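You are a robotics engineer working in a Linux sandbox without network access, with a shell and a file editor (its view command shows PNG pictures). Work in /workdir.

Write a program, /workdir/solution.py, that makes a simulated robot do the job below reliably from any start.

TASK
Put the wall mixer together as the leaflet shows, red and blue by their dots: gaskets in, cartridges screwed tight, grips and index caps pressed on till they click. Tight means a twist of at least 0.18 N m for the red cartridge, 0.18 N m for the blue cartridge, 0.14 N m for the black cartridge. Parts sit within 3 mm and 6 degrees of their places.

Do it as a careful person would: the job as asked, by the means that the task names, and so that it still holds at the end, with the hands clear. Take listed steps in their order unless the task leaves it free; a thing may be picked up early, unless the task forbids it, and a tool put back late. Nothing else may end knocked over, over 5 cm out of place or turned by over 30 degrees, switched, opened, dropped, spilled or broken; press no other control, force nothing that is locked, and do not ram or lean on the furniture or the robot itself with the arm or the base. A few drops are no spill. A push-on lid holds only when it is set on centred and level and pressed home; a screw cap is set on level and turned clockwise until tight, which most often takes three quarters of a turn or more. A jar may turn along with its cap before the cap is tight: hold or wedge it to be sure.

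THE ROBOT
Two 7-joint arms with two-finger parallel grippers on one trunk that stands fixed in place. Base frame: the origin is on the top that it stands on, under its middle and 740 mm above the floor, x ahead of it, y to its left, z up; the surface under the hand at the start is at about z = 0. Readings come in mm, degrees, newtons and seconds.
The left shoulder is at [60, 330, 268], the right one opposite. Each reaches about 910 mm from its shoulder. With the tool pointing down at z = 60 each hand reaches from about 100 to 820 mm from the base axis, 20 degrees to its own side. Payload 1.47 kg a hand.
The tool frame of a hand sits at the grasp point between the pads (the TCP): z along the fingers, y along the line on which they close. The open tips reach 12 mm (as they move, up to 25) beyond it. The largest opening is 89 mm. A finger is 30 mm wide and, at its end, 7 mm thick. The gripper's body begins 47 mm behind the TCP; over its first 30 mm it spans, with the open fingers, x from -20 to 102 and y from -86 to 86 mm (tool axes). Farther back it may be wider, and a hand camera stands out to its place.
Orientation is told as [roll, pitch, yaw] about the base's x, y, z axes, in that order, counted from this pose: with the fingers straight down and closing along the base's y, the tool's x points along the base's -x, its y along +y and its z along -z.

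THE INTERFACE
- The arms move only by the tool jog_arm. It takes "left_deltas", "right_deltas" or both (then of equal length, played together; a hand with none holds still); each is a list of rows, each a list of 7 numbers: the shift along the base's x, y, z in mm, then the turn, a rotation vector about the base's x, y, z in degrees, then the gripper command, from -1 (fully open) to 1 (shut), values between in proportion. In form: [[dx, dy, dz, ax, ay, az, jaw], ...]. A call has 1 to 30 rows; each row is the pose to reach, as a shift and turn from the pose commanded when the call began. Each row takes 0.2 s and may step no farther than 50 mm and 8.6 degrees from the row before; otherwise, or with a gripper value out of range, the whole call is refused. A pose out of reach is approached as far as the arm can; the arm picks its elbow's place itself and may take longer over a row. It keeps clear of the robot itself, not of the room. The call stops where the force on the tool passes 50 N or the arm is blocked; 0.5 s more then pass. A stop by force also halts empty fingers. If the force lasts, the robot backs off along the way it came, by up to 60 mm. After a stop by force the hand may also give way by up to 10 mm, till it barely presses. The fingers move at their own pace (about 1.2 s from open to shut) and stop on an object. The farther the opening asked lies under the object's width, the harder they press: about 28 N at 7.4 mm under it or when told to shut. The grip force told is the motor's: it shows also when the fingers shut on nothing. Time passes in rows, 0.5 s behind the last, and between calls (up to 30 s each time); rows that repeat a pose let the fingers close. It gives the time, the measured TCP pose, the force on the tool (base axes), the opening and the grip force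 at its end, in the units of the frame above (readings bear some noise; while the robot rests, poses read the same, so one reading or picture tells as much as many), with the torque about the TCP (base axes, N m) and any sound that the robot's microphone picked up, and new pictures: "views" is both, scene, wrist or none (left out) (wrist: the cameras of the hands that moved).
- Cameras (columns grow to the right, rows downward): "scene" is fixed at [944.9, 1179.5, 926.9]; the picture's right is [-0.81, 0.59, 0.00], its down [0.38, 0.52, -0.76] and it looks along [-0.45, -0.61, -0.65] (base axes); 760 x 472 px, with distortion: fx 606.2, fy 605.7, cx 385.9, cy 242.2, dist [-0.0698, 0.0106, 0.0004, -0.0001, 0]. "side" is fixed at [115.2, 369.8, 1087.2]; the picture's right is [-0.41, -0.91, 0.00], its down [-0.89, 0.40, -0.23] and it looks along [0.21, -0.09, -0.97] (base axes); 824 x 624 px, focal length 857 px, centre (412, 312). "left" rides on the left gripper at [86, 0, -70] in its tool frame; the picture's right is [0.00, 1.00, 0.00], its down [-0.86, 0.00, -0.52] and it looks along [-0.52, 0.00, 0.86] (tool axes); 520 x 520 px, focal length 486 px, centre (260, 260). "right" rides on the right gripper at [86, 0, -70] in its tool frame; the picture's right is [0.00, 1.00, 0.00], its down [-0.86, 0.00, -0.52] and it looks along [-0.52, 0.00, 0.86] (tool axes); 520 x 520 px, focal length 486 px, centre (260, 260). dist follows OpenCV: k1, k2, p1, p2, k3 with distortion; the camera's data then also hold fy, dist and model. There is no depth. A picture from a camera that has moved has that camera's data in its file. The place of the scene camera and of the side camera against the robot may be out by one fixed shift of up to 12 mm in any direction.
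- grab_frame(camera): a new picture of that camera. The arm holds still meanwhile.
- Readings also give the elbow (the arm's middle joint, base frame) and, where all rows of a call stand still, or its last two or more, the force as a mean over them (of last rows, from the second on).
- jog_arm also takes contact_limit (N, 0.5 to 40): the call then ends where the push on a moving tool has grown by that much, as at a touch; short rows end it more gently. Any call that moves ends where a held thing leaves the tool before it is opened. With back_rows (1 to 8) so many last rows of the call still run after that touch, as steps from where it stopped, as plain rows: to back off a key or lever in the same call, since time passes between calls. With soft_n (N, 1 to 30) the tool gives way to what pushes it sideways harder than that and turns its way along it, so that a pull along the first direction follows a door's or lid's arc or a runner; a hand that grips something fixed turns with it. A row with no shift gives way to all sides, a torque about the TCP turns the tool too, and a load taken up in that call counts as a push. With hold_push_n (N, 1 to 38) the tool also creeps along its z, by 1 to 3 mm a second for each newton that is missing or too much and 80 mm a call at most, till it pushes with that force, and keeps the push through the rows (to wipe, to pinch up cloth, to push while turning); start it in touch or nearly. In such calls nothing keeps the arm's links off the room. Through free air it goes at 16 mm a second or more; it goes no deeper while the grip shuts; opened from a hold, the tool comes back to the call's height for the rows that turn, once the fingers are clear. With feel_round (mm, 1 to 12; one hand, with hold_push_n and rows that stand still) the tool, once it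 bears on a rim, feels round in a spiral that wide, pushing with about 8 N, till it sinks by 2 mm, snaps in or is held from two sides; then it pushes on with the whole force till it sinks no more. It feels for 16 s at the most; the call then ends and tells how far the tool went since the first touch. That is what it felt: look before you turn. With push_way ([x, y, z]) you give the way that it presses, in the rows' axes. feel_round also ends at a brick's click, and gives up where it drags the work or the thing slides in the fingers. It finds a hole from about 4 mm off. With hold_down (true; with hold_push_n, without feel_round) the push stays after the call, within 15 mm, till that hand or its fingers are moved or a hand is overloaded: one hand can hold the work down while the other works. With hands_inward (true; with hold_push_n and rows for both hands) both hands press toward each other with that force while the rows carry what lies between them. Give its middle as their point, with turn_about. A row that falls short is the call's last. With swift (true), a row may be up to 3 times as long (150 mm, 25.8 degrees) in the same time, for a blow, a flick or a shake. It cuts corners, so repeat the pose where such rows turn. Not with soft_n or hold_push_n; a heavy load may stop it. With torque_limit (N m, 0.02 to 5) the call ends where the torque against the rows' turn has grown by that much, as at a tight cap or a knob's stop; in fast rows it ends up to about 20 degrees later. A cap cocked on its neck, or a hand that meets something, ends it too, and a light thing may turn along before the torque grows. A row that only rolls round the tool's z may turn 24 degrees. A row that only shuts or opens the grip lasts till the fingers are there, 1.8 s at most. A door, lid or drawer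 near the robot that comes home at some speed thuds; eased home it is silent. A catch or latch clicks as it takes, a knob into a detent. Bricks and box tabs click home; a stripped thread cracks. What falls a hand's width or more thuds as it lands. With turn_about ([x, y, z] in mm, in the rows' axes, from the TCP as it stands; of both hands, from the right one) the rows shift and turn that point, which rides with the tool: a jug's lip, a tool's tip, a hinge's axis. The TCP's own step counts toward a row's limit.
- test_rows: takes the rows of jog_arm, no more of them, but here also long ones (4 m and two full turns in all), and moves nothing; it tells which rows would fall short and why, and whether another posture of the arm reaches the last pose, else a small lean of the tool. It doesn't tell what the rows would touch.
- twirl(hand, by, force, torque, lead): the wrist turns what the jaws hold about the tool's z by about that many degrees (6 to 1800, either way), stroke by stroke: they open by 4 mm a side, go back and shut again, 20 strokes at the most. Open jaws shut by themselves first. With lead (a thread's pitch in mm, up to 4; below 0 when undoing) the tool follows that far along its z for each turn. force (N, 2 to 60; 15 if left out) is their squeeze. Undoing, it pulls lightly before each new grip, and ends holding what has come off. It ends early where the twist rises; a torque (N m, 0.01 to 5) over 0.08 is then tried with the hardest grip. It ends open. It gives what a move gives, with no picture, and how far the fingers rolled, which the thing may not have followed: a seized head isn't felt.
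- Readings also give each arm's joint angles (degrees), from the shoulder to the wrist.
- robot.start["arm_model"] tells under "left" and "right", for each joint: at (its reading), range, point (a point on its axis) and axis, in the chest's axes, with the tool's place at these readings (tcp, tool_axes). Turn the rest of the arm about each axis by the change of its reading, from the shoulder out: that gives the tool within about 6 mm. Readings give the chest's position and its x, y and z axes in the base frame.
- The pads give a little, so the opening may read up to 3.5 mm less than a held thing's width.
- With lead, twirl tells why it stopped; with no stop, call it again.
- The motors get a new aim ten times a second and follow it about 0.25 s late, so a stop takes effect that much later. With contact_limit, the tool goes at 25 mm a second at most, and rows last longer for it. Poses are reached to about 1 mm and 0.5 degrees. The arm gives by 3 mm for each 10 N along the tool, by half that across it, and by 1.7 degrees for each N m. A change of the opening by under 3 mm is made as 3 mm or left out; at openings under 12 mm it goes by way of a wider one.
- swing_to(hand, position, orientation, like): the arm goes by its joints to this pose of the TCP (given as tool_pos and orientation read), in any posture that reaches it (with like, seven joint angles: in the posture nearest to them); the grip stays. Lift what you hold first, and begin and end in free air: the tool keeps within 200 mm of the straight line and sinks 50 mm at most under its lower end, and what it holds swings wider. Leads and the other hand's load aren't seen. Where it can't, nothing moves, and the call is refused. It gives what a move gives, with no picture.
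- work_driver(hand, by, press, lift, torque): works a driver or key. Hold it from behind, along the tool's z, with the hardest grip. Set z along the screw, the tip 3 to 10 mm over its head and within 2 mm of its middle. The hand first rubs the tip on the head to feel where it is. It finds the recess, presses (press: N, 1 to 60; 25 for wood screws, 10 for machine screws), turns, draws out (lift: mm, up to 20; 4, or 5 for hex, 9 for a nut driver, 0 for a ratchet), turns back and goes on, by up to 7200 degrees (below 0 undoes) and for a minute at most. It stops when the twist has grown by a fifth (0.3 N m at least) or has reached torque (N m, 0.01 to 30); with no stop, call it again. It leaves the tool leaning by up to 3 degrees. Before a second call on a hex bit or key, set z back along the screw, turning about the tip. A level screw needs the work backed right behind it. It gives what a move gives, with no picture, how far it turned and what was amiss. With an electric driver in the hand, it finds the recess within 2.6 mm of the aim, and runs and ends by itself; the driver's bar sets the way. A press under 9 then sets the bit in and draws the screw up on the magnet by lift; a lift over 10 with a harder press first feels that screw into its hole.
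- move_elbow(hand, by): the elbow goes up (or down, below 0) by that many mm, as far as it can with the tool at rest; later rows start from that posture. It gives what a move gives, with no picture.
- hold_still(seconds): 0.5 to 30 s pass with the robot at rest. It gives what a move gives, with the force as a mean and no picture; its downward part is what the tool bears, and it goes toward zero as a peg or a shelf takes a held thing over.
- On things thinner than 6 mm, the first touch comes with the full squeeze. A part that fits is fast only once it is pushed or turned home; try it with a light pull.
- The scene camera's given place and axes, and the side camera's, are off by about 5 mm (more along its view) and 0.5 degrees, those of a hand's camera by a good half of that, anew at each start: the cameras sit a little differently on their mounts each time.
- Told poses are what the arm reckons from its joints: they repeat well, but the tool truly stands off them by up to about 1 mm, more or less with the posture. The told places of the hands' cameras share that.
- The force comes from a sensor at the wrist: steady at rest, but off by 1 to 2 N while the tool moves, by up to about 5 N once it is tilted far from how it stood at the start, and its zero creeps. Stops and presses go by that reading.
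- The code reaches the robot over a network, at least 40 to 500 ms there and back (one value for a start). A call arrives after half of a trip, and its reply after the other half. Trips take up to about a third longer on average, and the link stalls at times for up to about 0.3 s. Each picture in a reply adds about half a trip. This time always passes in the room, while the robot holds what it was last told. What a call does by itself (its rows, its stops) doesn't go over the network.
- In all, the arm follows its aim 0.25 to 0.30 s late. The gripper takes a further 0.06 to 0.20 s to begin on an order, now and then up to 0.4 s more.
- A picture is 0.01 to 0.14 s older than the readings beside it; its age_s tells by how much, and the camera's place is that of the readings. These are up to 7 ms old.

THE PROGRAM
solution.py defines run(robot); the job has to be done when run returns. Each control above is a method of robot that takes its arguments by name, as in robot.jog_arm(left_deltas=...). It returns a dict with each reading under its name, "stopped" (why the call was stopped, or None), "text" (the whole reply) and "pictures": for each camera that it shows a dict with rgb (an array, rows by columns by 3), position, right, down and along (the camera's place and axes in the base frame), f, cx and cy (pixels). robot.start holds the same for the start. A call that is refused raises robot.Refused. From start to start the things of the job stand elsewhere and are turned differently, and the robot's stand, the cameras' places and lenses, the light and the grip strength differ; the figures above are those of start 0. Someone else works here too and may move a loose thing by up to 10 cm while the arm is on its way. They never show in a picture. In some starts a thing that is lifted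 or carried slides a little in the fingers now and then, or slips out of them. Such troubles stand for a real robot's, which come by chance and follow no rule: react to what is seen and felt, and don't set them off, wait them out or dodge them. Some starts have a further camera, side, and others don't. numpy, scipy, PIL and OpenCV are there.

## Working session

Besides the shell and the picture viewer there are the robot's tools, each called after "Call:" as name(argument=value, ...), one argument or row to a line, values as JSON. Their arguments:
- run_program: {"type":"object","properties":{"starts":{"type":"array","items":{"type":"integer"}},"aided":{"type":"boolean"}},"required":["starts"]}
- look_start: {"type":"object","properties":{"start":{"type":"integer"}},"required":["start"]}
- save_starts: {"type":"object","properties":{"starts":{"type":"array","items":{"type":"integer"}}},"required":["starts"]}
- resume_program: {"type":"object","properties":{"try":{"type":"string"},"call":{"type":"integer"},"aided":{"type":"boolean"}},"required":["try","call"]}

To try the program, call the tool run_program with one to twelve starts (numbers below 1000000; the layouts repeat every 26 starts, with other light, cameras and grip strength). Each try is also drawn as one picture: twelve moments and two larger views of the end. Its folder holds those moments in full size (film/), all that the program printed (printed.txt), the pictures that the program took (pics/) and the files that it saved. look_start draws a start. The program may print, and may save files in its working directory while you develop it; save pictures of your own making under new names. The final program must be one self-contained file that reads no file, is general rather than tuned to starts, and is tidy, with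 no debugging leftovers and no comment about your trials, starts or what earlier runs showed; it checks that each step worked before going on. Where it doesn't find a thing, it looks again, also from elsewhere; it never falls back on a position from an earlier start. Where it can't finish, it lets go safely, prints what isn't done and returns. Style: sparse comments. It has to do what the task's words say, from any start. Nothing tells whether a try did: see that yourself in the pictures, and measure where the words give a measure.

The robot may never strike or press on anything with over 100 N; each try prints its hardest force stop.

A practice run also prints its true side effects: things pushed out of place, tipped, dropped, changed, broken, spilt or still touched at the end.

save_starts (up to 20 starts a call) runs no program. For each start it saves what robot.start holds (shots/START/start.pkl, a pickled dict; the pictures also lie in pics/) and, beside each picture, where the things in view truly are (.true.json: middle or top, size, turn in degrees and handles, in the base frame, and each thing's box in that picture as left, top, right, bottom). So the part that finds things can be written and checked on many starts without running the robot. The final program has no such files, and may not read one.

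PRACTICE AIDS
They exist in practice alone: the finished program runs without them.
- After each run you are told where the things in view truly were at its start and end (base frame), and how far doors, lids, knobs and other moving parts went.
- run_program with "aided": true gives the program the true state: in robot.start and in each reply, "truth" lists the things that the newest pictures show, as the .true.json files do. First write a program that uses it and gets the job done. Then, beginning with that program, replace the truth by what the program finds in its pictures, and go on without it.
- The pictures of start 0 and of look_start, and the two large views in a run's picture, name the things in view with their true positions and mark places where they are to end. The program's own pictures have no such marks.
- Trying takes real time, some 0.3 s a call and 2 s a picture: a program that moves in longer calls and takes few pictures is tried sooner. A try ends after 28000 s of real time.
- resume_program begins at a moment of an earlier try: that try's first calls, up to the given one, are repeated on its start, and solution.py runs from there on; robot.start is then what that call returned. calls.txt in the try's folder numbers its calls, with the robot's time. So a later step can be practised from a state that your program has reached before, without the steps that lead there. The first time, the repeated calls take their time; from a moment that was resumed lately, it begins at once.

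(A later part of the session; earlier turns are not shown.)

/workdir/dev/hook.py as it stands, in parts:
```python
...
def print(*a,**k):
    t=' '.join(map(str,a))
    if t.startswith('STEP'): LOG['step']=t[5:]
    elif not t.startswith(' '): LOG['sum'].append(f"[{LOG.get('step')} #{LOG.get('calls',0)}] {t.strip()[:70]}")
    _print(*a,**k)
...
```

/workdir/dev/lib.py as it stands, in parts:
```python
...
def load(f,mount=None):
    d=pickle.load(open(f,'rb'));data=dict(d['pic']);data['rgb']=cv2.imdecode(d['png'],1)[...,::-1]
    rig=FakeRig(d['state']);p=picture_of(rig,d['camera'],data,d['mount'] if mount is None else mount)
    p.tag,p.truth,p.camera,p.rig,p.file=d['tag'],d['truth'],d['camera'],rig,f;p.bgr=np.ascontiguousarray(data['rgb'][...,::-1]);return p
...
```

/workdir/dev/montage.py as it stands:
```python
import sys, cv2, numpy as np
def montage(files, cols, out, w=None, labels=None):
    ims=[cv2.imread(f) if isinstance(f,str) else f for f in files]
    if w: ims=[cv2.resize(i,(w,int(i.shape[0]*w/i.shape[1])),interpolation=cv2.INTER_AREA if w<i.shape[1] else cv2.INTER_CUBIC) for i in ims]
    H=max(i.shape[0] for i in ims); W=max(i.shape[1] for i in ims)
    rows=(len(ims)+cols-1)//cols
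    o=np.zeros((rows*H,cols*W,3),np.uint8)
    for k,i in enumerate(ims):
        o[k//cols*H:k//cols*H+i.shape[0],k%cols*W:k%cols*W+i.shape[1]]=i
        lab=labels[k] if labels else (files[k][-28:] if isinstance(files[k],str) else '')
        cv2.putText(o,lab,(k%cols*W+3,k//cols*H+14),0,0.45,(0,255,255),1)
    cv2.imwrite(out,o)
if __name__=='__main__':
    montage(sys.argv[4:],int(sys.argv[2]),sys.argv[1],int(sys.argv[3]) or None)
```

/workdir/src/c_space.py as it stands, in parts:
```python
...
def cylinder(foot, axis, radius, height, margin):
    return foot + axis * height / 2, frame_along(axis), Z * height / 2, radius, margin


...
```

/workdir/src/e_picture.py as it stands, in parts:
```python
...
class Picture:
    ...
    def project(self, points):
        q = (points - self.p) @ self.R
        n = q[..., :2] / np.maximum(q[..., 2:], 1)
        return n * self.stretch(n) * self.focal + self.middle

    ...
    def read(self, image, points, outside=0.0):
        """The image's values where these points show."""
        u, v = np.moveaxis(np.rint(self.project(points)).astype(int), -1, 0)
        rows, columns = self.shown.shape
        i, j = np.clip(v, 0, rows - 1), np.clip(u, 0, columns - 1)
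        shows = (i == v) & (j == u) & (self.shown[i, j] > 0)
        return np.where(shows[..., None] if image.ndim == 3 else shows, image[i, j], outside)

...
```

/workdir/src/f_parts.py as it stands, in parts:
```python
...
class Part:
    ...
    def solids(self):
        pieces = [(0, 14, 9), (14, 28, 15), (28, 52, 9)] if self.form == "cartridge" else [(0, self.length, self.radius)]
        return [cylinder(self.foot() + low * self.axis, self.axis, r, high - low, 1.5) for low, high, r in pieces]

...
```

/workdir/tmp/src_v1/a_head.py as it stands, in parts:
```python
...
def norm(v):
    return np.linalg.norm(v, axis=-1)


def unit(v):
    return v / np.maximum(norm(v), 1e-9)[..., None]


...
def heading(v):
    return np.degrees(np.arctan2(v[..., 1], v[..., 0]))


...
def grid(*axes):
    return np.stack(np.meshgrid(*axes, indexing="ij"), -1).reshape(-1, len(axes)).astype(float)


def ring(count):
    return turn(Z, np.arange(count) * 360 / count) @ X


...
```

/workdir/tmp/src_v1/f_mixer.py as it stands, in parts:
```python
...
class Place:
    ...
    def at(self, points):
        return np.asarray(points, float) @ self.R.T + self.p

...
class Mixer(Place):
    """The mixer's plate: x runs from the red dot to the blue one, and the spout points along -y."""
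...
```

```bash
cd /workdir && cat dev/lib.py dev/ed.py dev/pics.py py; ls dev; ls runs | tr '\n' ' '; ls shots; du -sh runs; df -h . | tail -1
```

```text
import glob,pickle,sys,time,json,os
from montage import montage
for _f in sorted(glob.glob('/workdir/src/*.py')): exec(compile(open(_f).read(),_f,'exec'))
np.set_printoptions(precision=2,suppress=True,linewidth=170)
class Fake:
    class Refused(Exception): pass
    def __init__(s,n): s.start=pickle.load(open(f'/workdir/shots/{n}/start.pkl','rb'))
class FakeRig(Rig):
    def __init__(s,state):
        s.now=state
        if not hasattr(FakeRig,'A'): FakeRig.A=Rig(Fake(0)).arms
        s.arms=FakeRig.A;s.space=Space(s.arms.values())
def load(f,mount=None):
    d=pickle.load(open(f,'rb'));data=dict(d['pic']);data['rgb']=cv2.imdecode(d['png'],1)[...,::-1]
    rig=FakeRig(d['state']);p=picture_of(rig,d['camera'],data,d['mount'] if mount is None else mount)
    p.tag,p.truth,p.camera,p.rig,p.file=d['tag'],d['truth'],d['camera'],rig,f;p.bgr=np.ascontiguousarray(data['rgb'][...,::-1]);return p
def tagof(f): return pickle.load(open(f,'rb'))['tag']
def dataset(tags=None,dirs=None):
    C=pickle.load(open('/workdir/tmp/cal.pkl','rb'))
    for d,(mount,m,cam) in C.items():
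        if dirs and not any(d.endswith(str(x)) for x in dirs): continue
        for f in sorted(glob.glob('/workdir/'+d+'/x_*.pkl'))[4:]:
            t=tagof(f)
            if tags is None or tags(t):
                p=load(f,mount);p.mixer=Mixer(*m);p.name=d[-2:]+'/'+f[-6:-4];yield p
def part_of(name):
    w=name.split()
    if 'gasket' in name: return Part('gasket')
    if 'sleeve' in name: return Part('sleeve')
    if name.endswith('cartridge'): return Part('cartridge',w[0])
    if 'banded' in name: return Part('grip',w[0])
    if 'diverter' in name: return Part('diverter grip','black')
    if 'cap' in name: return Part('cap',w[0])
def true_pose(t):
    a=turn(Z,t['yaw'])@turn(Y,t['tilt'])@Z
    return np.array(t['centre'],float),a
def overlay(p,part,s,half=90,zoom=3):
    c=np.int32(p.project(s.centre));im=cv2.copyMakeBorder(p.bgr,half,half,half,half,0)
    c=np.clip(c,0,519);im=im[c[1]:c[1]+2*half,c[0]:c[0]+2*half];im=cv2.resize(np.uint8(np.clip(im*1.4,0,255)),None,fx=zoom,fy=zoom,interpolation=cv2.INTER_CUBIC)
    T=lambda px:tuple(np.int32((px-c+half+.5)*zoom))
    for q in p.project(part.outline(s.centre,s.axis,p)[0]): cv2.circle(im,T(q),1,(0,255,0),-1)
    return im
def table_from(truth,mixer,rig):
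    T=Table.__new__(Table);T.rig,T.mixer,T.block,T.parts=rig,mixer,None,[];S=rig.space.solids;S['mixer']=mixer.solids()
    for t in truth:
        pl=Place(*t['centre'][:2],t['yaw'])
        if 'leaflet' in t['name']: S['leaflet']=leaflet_solids(pl)
        elif 'block' in t['name']: T.block=pl;S['block']=block_solids(pl)
        elif 'elbow' in t['name']: S['clutter']=[cylinder(pl.p,Z,65,50,8)]
        else: p=part_of(t['name']);p.t=t;T.parts.append(p);T.put(p,*true_pose(t))
    return T
def sub(f,a,b):
    f='/workdir/'+f;s=open(f).read(); assert s.count(a)==1,(f,a,s.count(a)); open(f,'w').write(s.replace(a,b))
def cut(f,a,b,new):
    """replaces from the start of a up to the start of b (None: to the end)"""
    f='/workdir/'+f;s=open(f).read(); assert s.count(a)==1,(f,a,s.count(a)); i=s.index(a); j=len(s) if b is None else s.index(b,i+1); open(f,'w').write(s[:i]+new+s[j:])
from lib import *
fs=[]
for a in sys.argv[3:]:
    d,ns=a.split(':');d=glob.glob('runs/*'+d)[0];fs+=[f'{d}/x_{int(n):03d}.pkl' for n in ns.split(',')]
D=[pickle.load(open(f,'rb')) for f in fs]
montage([cv2.imdecode(x['png'],1) for x in D],int(sys.argv[1]),'/workdir/tmp/m.png',int(sys.argv[2]),[f[5:-4]+' '+str(x['tag']) for f,x in zip(fs,D)])
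#!/bin/bash
cd /workdir; PYTHONPATH=/workdir/dev:/workdir:$PYTHONPATH exec python3 "$@"
arm.py
cal.py
crop.py
drops.py
e1.py
e10.py
e11.py
e12.py
e13.py
e14.py
e15.py
e16.py
e2.py
e3.py
e4.py
e5.py
e6.py
e7.py
e8.py
e9.py
ed.py
gask.py
holds.py
hook.py
layout.py
lib.py
mont.py
montage.py
pics.py
swings.py
t_close.py
t_cls.py
t_seat.py
t_stray.py
t_survey.py
t_things.py
t_tumble.py
track.py
vis0.py
xlib.py
002_start0 003_start0 004_start0 005_start0 006_start0 007_start0 008_start0 009_start0 009_start4 010_start4 011_start0 012_start0 013_start0 014_start0 015_start0 016_start2 017_start1 018_start26 018_start35 019_start35 020_start27 020_start28 020_start29 020_start30 020_start31 020_start32 020_start33 020_start35 020_start36 020_start38 020_start39 020_start40 021_start35 022_start0 023_start0 024_start0 025_start0 026_start1 026_start2 026_start3 026_start4 026_start5 026_start6 026_start7 026_start8 027_start10 027_start11 027_start12 027_start13 027_start14 027_start15 027_start9 0
1
10
11
12
13
14
15
2
3
4
5
6
7
8
9
1.9G	runs
/dev/vda        252G  3.4G   78G   5% /
```

View /workdir/start0/pics/000_side.png

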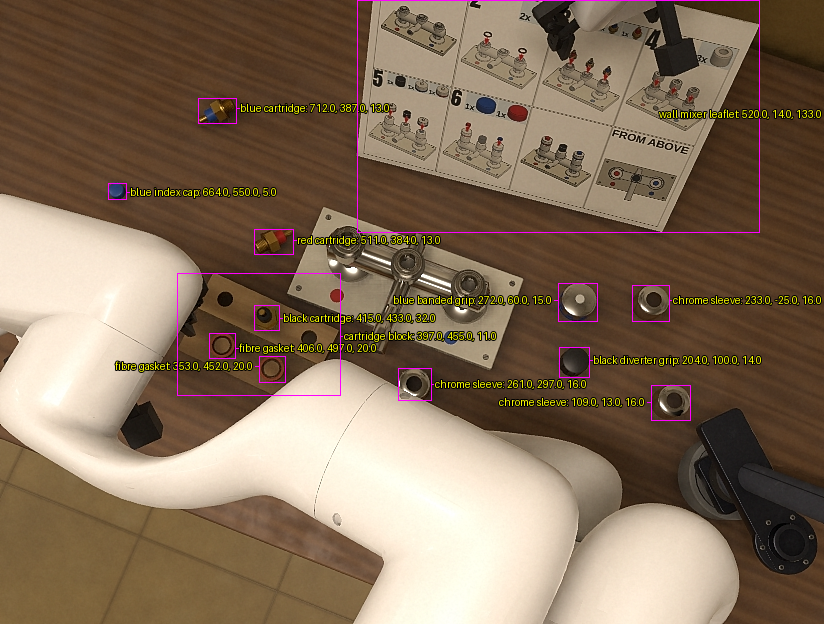

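```bash
cd /workdir && cat dev/montage.py; cat > dev/mixpics.py <<'E'
from lib import *
# low-angle pictures that show the mixer
out=[]
for f in sorted(glob.glob('runs/02[67]_*/x_*.pkl')):
    d=pickle.load(open(f,'rb'))
    if not d.get('mixer') or d['camera']=='scene' or not np.any(d['mount']): continue
    m=Mixer(*d['mixer']);p=np.array(d['pic']['position']);a=np.array(d['pic']['along'])
    t=m.at([0,-50,60]);v=t-p
    if unit(v)@a>0.93 and norm(v)<420:
        l=unit(v)@m.R
        out.append((round(float(np.degrees(np.arcsin(-l[2])))),round(float(heading(l))),round(float(norm(v))),f))
for o in sorted(out)[:40]: print(o)
E
./py dev/mixpics.py
```

```text
import sys, cv2, numpy as np
def montage(files, cols, out, w=None, labels=None):
    ims=[cv2.imread(f) if isinstance(f,str) else f for f in files]
    if w: ims=[cv2.resize(i,(w,int(i.shape[0]*w/i.shape[1])),interpolation=cv2.INTER_AREA if w<i.shape[1] else cv2.INTER_CUBIC) for i in ims]
    H=max(i.shape[0] for i in ims); W=max(i.shape[1] for i in ims)
    rows=(len(ims)+cols-1)//cols
    o=np.zeros((rows*H,cols*W,3),np.uint8)
    for k,i in enumerate(ims):
        o[k//cols*H:k//cols*H+i.shape[0],k%cols*W:k%cols*W+i.shape[1]]=i
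        lab=labels[k] if labels else (files[k][-28:] if isinstance(files[k],str) else '')
        cv2.putText(o,lab,(k%cols*W+3,k//cols*H+14),0,0.45,(0,255,255),1)
    cv2.imwrite(out,o)
if __name__=='__main__':
    montage(sys.argv[4:],int(sys.argv[2]),sys.argv[1],int(sys.argv[3]) or None)
(29, -158, 373, 'runs/027_start10/x_073.pkl')
(37, -70, 355, 'runs/026_start6/x_026.pkl')
(42, -153, 247, 'runs/026_start5/x_023.pkl')
(43, -125, 243, 'runs/026_start3/x_031.pkl')
(43, -48, 245, 'runs/026_start6/x_018.pkl')
(43, 45, 262, 'runs/027_start10/x_060.pkl')
(44, -126, 241, 'runs/026_start1/x_022.pkl')
(44, -125, 240, 'runs/026_start6/x_022.pkl')
(45, -118, 392, 'runs/026_start4/x_029.pkl')
(45, -117, 392, 'runs/026_start4/x_031.pkl')
(45, -62, 233, 'runs/026_start1/x_018.pkl')
(45, -34, 261, 'runs/026_start3/x_039.pkl')
(46, -154, 260, 'runs/026_start2/x_110.pkl')
(46, -132, 260, 'runs/026_start3/x_050.pkl')
(46, -48, 278, 'runs/026_start5/x_095.pkl')
(47, -140, 272, 'runs/026_start6/x_080.pkl')
(47, -125, 255, 'runs/026_start7/x_051.pkl')
(47, -77, 378, 'runs/026_start2/x_022.pkl')
(47, -54, 255, 'runs/026_start8/x_031.pkl')
(47, -41, 274, 'runs/026_start8/x_052.pkl')
(48, -154, 270, 'runs/026_start2/x_123.pkl')
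(48, -153, 270, 'runs/026_start5/x_024.pkl')
(48, -133, 276, 'runs/026_start4/x_066.pkl')
(48, -118, 248, 'runs/026_start1/x_079.pkl')
(48, -49, 289, 'runs/026_start5/x_094.pkl')
(48, -48, 270, 'runs/026_start6/x_019.pkl')
(48, -34, 272, 'runs/026_start6/x_072.pkl')
(48, -12, 251, 'runs/026_start4/x_055.pkl')
(49, -154, 280, 'runs/026_start5/x_138.pkl')
(49, -139, 281, 'runs/026_start1/x_164.pkl')
(49, -129, 273, 'runs/026_start7/x_052.pkl')
(49, -125, 266, 'runs/026_start1/x_023.pkl')
(49, -125, 267, 'runs/026_start3/x_032.pkl')
(49, -93, 367, 'runs/026_start6/x_023.pkl')
(49, -41, 286, 'runs/026_start8/x_051.pkl')
(50, -168, 259, 'runs/026_start7/x_064.pkl')
(50, -168, 261, 'runs/026_start7/x_023.pkl')
(50, -162, 272, 'runs/026_start5/x_089.pkl')
(50, -155, 274, 'runs/026_start6/x_066.pkl')
(50, -154, 281, 'runs/026_start2/x_122.pkl')
```

```bash
cd /workdir && cat > dev/mixdraw.py <<'E'
from lib import *
def draw(p,solids,z=1.5):
    im=cv2.resize(np.uint8(np.clip(p.bgr*1.3,0,255)),None,fx=z,fy=z,interpolation=cv2.INTER_CUBIC)
    for c,R,h,r,_ in solids:
        pts=(grid(*np.outer(h,[-1,1]))[:,None]+r*ring(24)).reshape(-1,3)@R.T+c
        cv2.polylines(im,[cv2.convexHull(np.int32((p.project(pts)+.5)*z))],True,(0,255,0),1)
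    return im
if __name__=='__main__':
    ims=[]
    for f in sys.argv[1:]:
        p=load(f);m=Mixer(*pickle.load(open(f,'rb'))['mixer']);ims.append(draw(p,m.solids()))
    montage(ims,2,'tmp/m.png')
E
./py dev/mixdraw.py runs/027_start10/x_073.pkl runs/027_start10/x_060.pkl runs/026_start6/x_026.pkl runs/026_start4/x_055.pkl; python3 - <<'E'
import json,glob
print(open(glob.glob('/workdir/shots/1/pics/*scene*.true.json')[0]).read()[:1500])
E
```

```text
{"time_s": 0.0, "things": [{"name": "fibre gasket", "centre": [212.0, -53.0, 20.0], "size": [32.0, 31.0, 4.0], "yaw": -90.0, "tilt": 0, "foot_top_z": [18.0, 22.0], "box": [334, 159, 349, 169]}, {"name": "chrome sleeve", "centre": [156.0, -327.0, 16.0], "size": [41.0, 40.0, 31.0], "yaw": 150.0, "tilt": 0, "foot_top_z": [0.0, 31.0], "box": [342, 239, 365, 266]}, {"name": "fibre gasket", "centre": [212.0, -123.0, 20.0], "size": [32.0, 31.0, 4.0], "yaw": -90.0, "tilt": 0, "foot_top_z": [18.0, 22.0], "box": [343, 176, 358, 187]}, {"name": "chrome sleeve", "centre": [68.0, -541.0, 16.0], "size": [41.0, 40.0, 31.0], "yaw": 136.0, "tilt": 0, "foot_top_z": [0.0, 31.0], "box": [325, 339, 353, 371]}, {"name": "chrome sleeve", "centre": [157.0, -530.0, 16.0], "size": [41.0, 40.0, 31.0], "yaw": -60.0, "tilt": 0, "foot_top_z": [0.0, 31.0], "box": [379, 319, 406, 351]}, {"name": "red cartridge", "centre": [287.0, -194.0, 15.0], "size": [30.0, 30.0, 52.0], "yaw": 93.0, "tilt": 92, "foot_top_z": [-5.0, 34.0], "box": [383, 187, 405, 202]}, {"name": "red banded grip", "centre": [368.0, -763.0, 15.0], "size": [45.0, 45.0, 30.0], "yaw": 140.0, "tilt": 0, "foot_top_z": [0.0, 30.0], "box": [570, 400, 607, 437]}, {"name": "red index cap", "centre": [131.0, -5.0, 5.0], "size": [21.0, 21.0, 10.0], "yaw": -22.0, "tilt": 0, "foot_top_z": [0.0, 11.0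]}, {"name": "blue cartridge", "centre": [447.0, -158.0, 13.0], "size": [30.0, 30.0, 52.0], "yaw": 11.0, "tilt": 100, "foot_top_z": [-6.0, 32.0], "box": [448,
```

View /workdir/tmp/m.png

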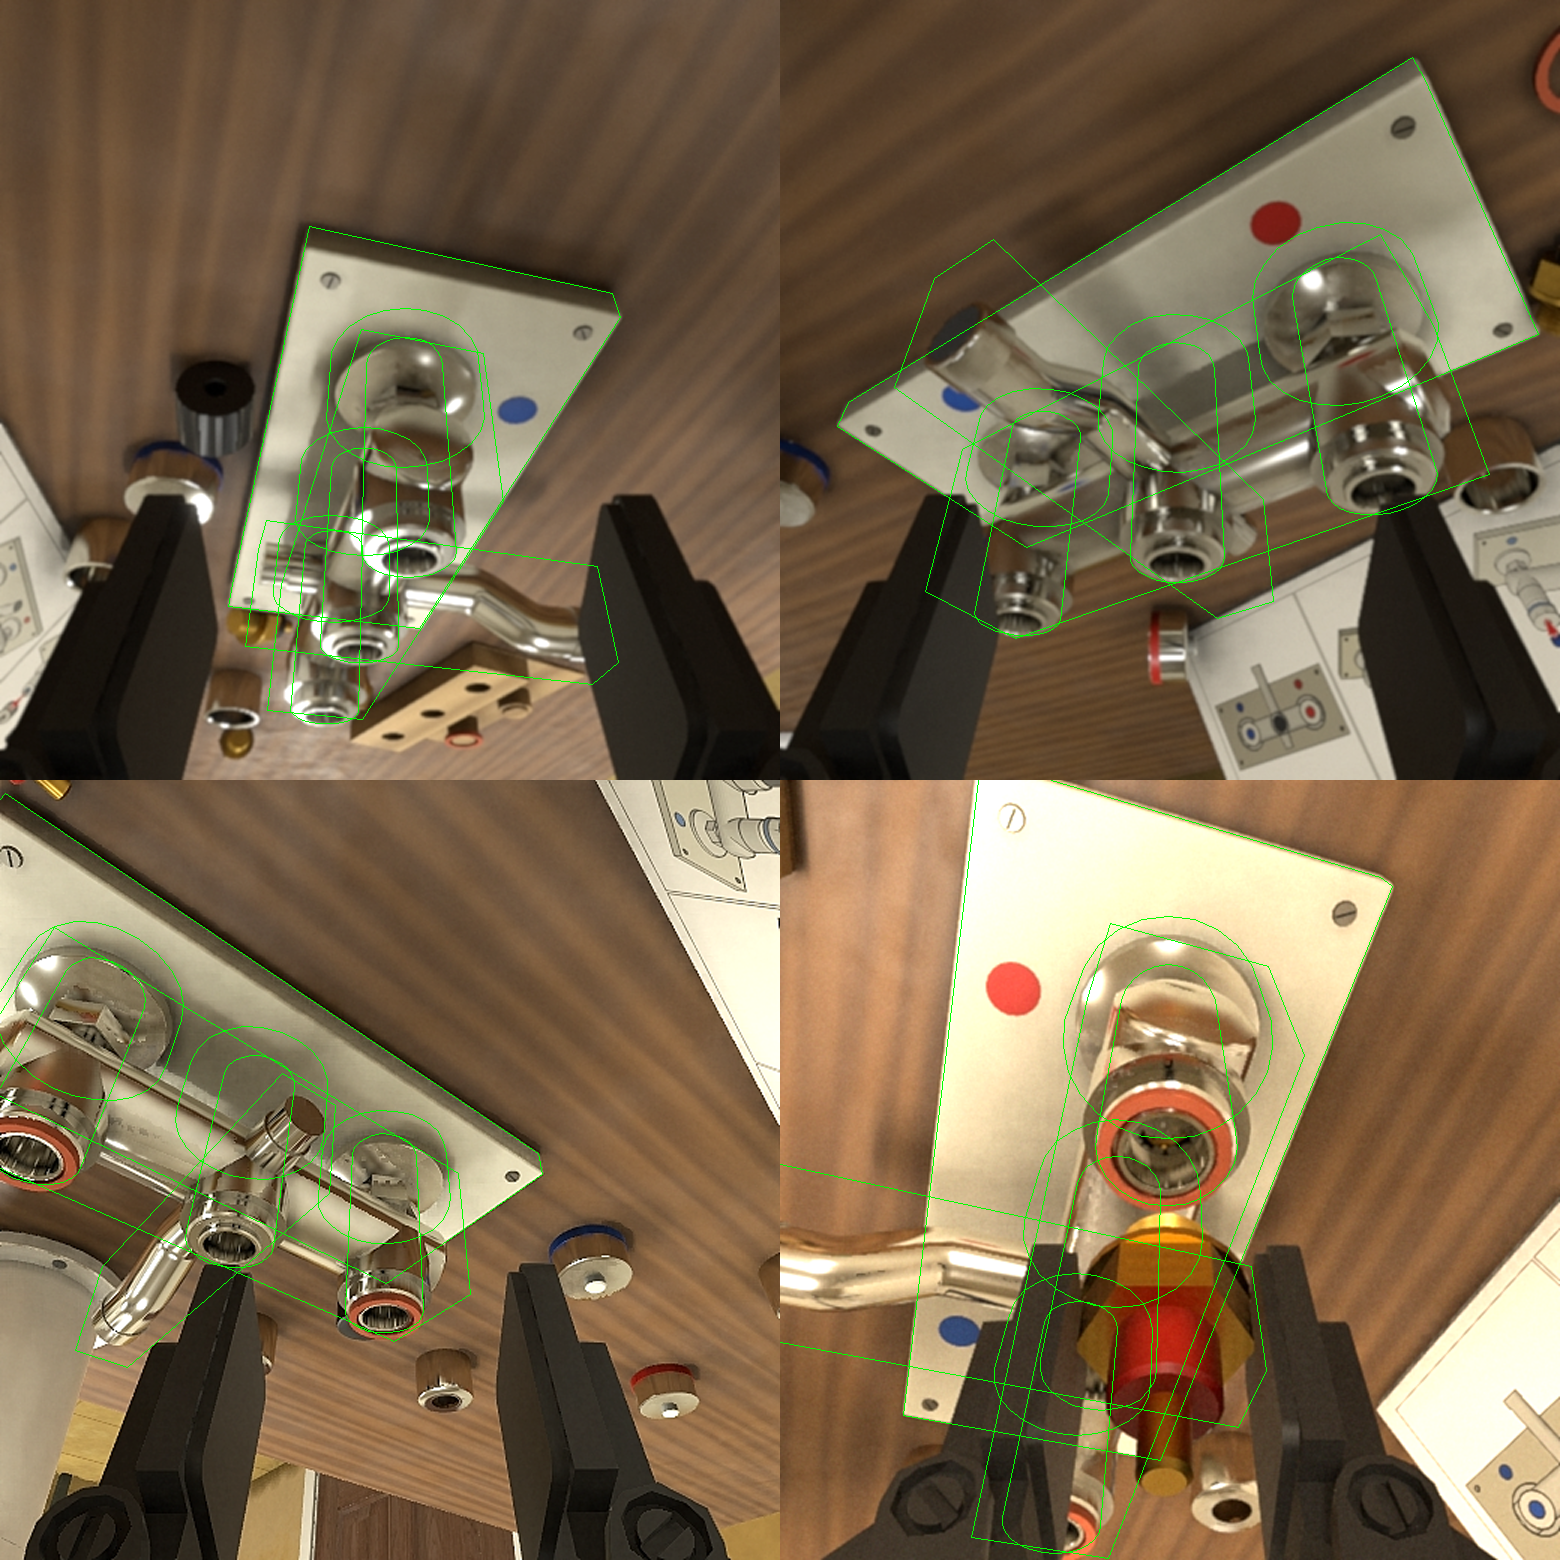

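```bash
cd /workdir && cat > tmp/t.py <<'E'
from mixdraw import *
def solids(self):
    pipes=[([-78,8.5,58],[78,8.5,58],18),([0,-45,58],[0,54,58],12),([0,-40,59],[0,-78,78],12),([0,-70,77],[0,-108,77],13)]
    pipes+=[([x,8.5,low],[x,8.5,high],r) for x in (-78,0,78) for low,high,r in ((15 if x else 40,88,21),(88,96,16))]
    pipes+=[([x,8.5,15],[x,8.5,24],31) for x in (-78,78)]
    return [cylinder(a,unit(b-a),r,norm(b-a),2) for (a,b),r in ((self.at(p[:2]),p[2]) for p in pipes)]
ims=[]
for f in 'runs/027_start10/x_073.pkl runs/027_start10/x_060.pkl runs/026_start6/x_026.pkl runs/026_start5/x_023.pkl'.split():
    p=load(f);m=Mixer(*pickle.load(open(f,'rb'))['mixer']);ims.append(draw(p,solids(m),1.15))
montage(ims,2,'tmp/m.png')
E
./py tmp/t.py
```

```text
(no output)
```

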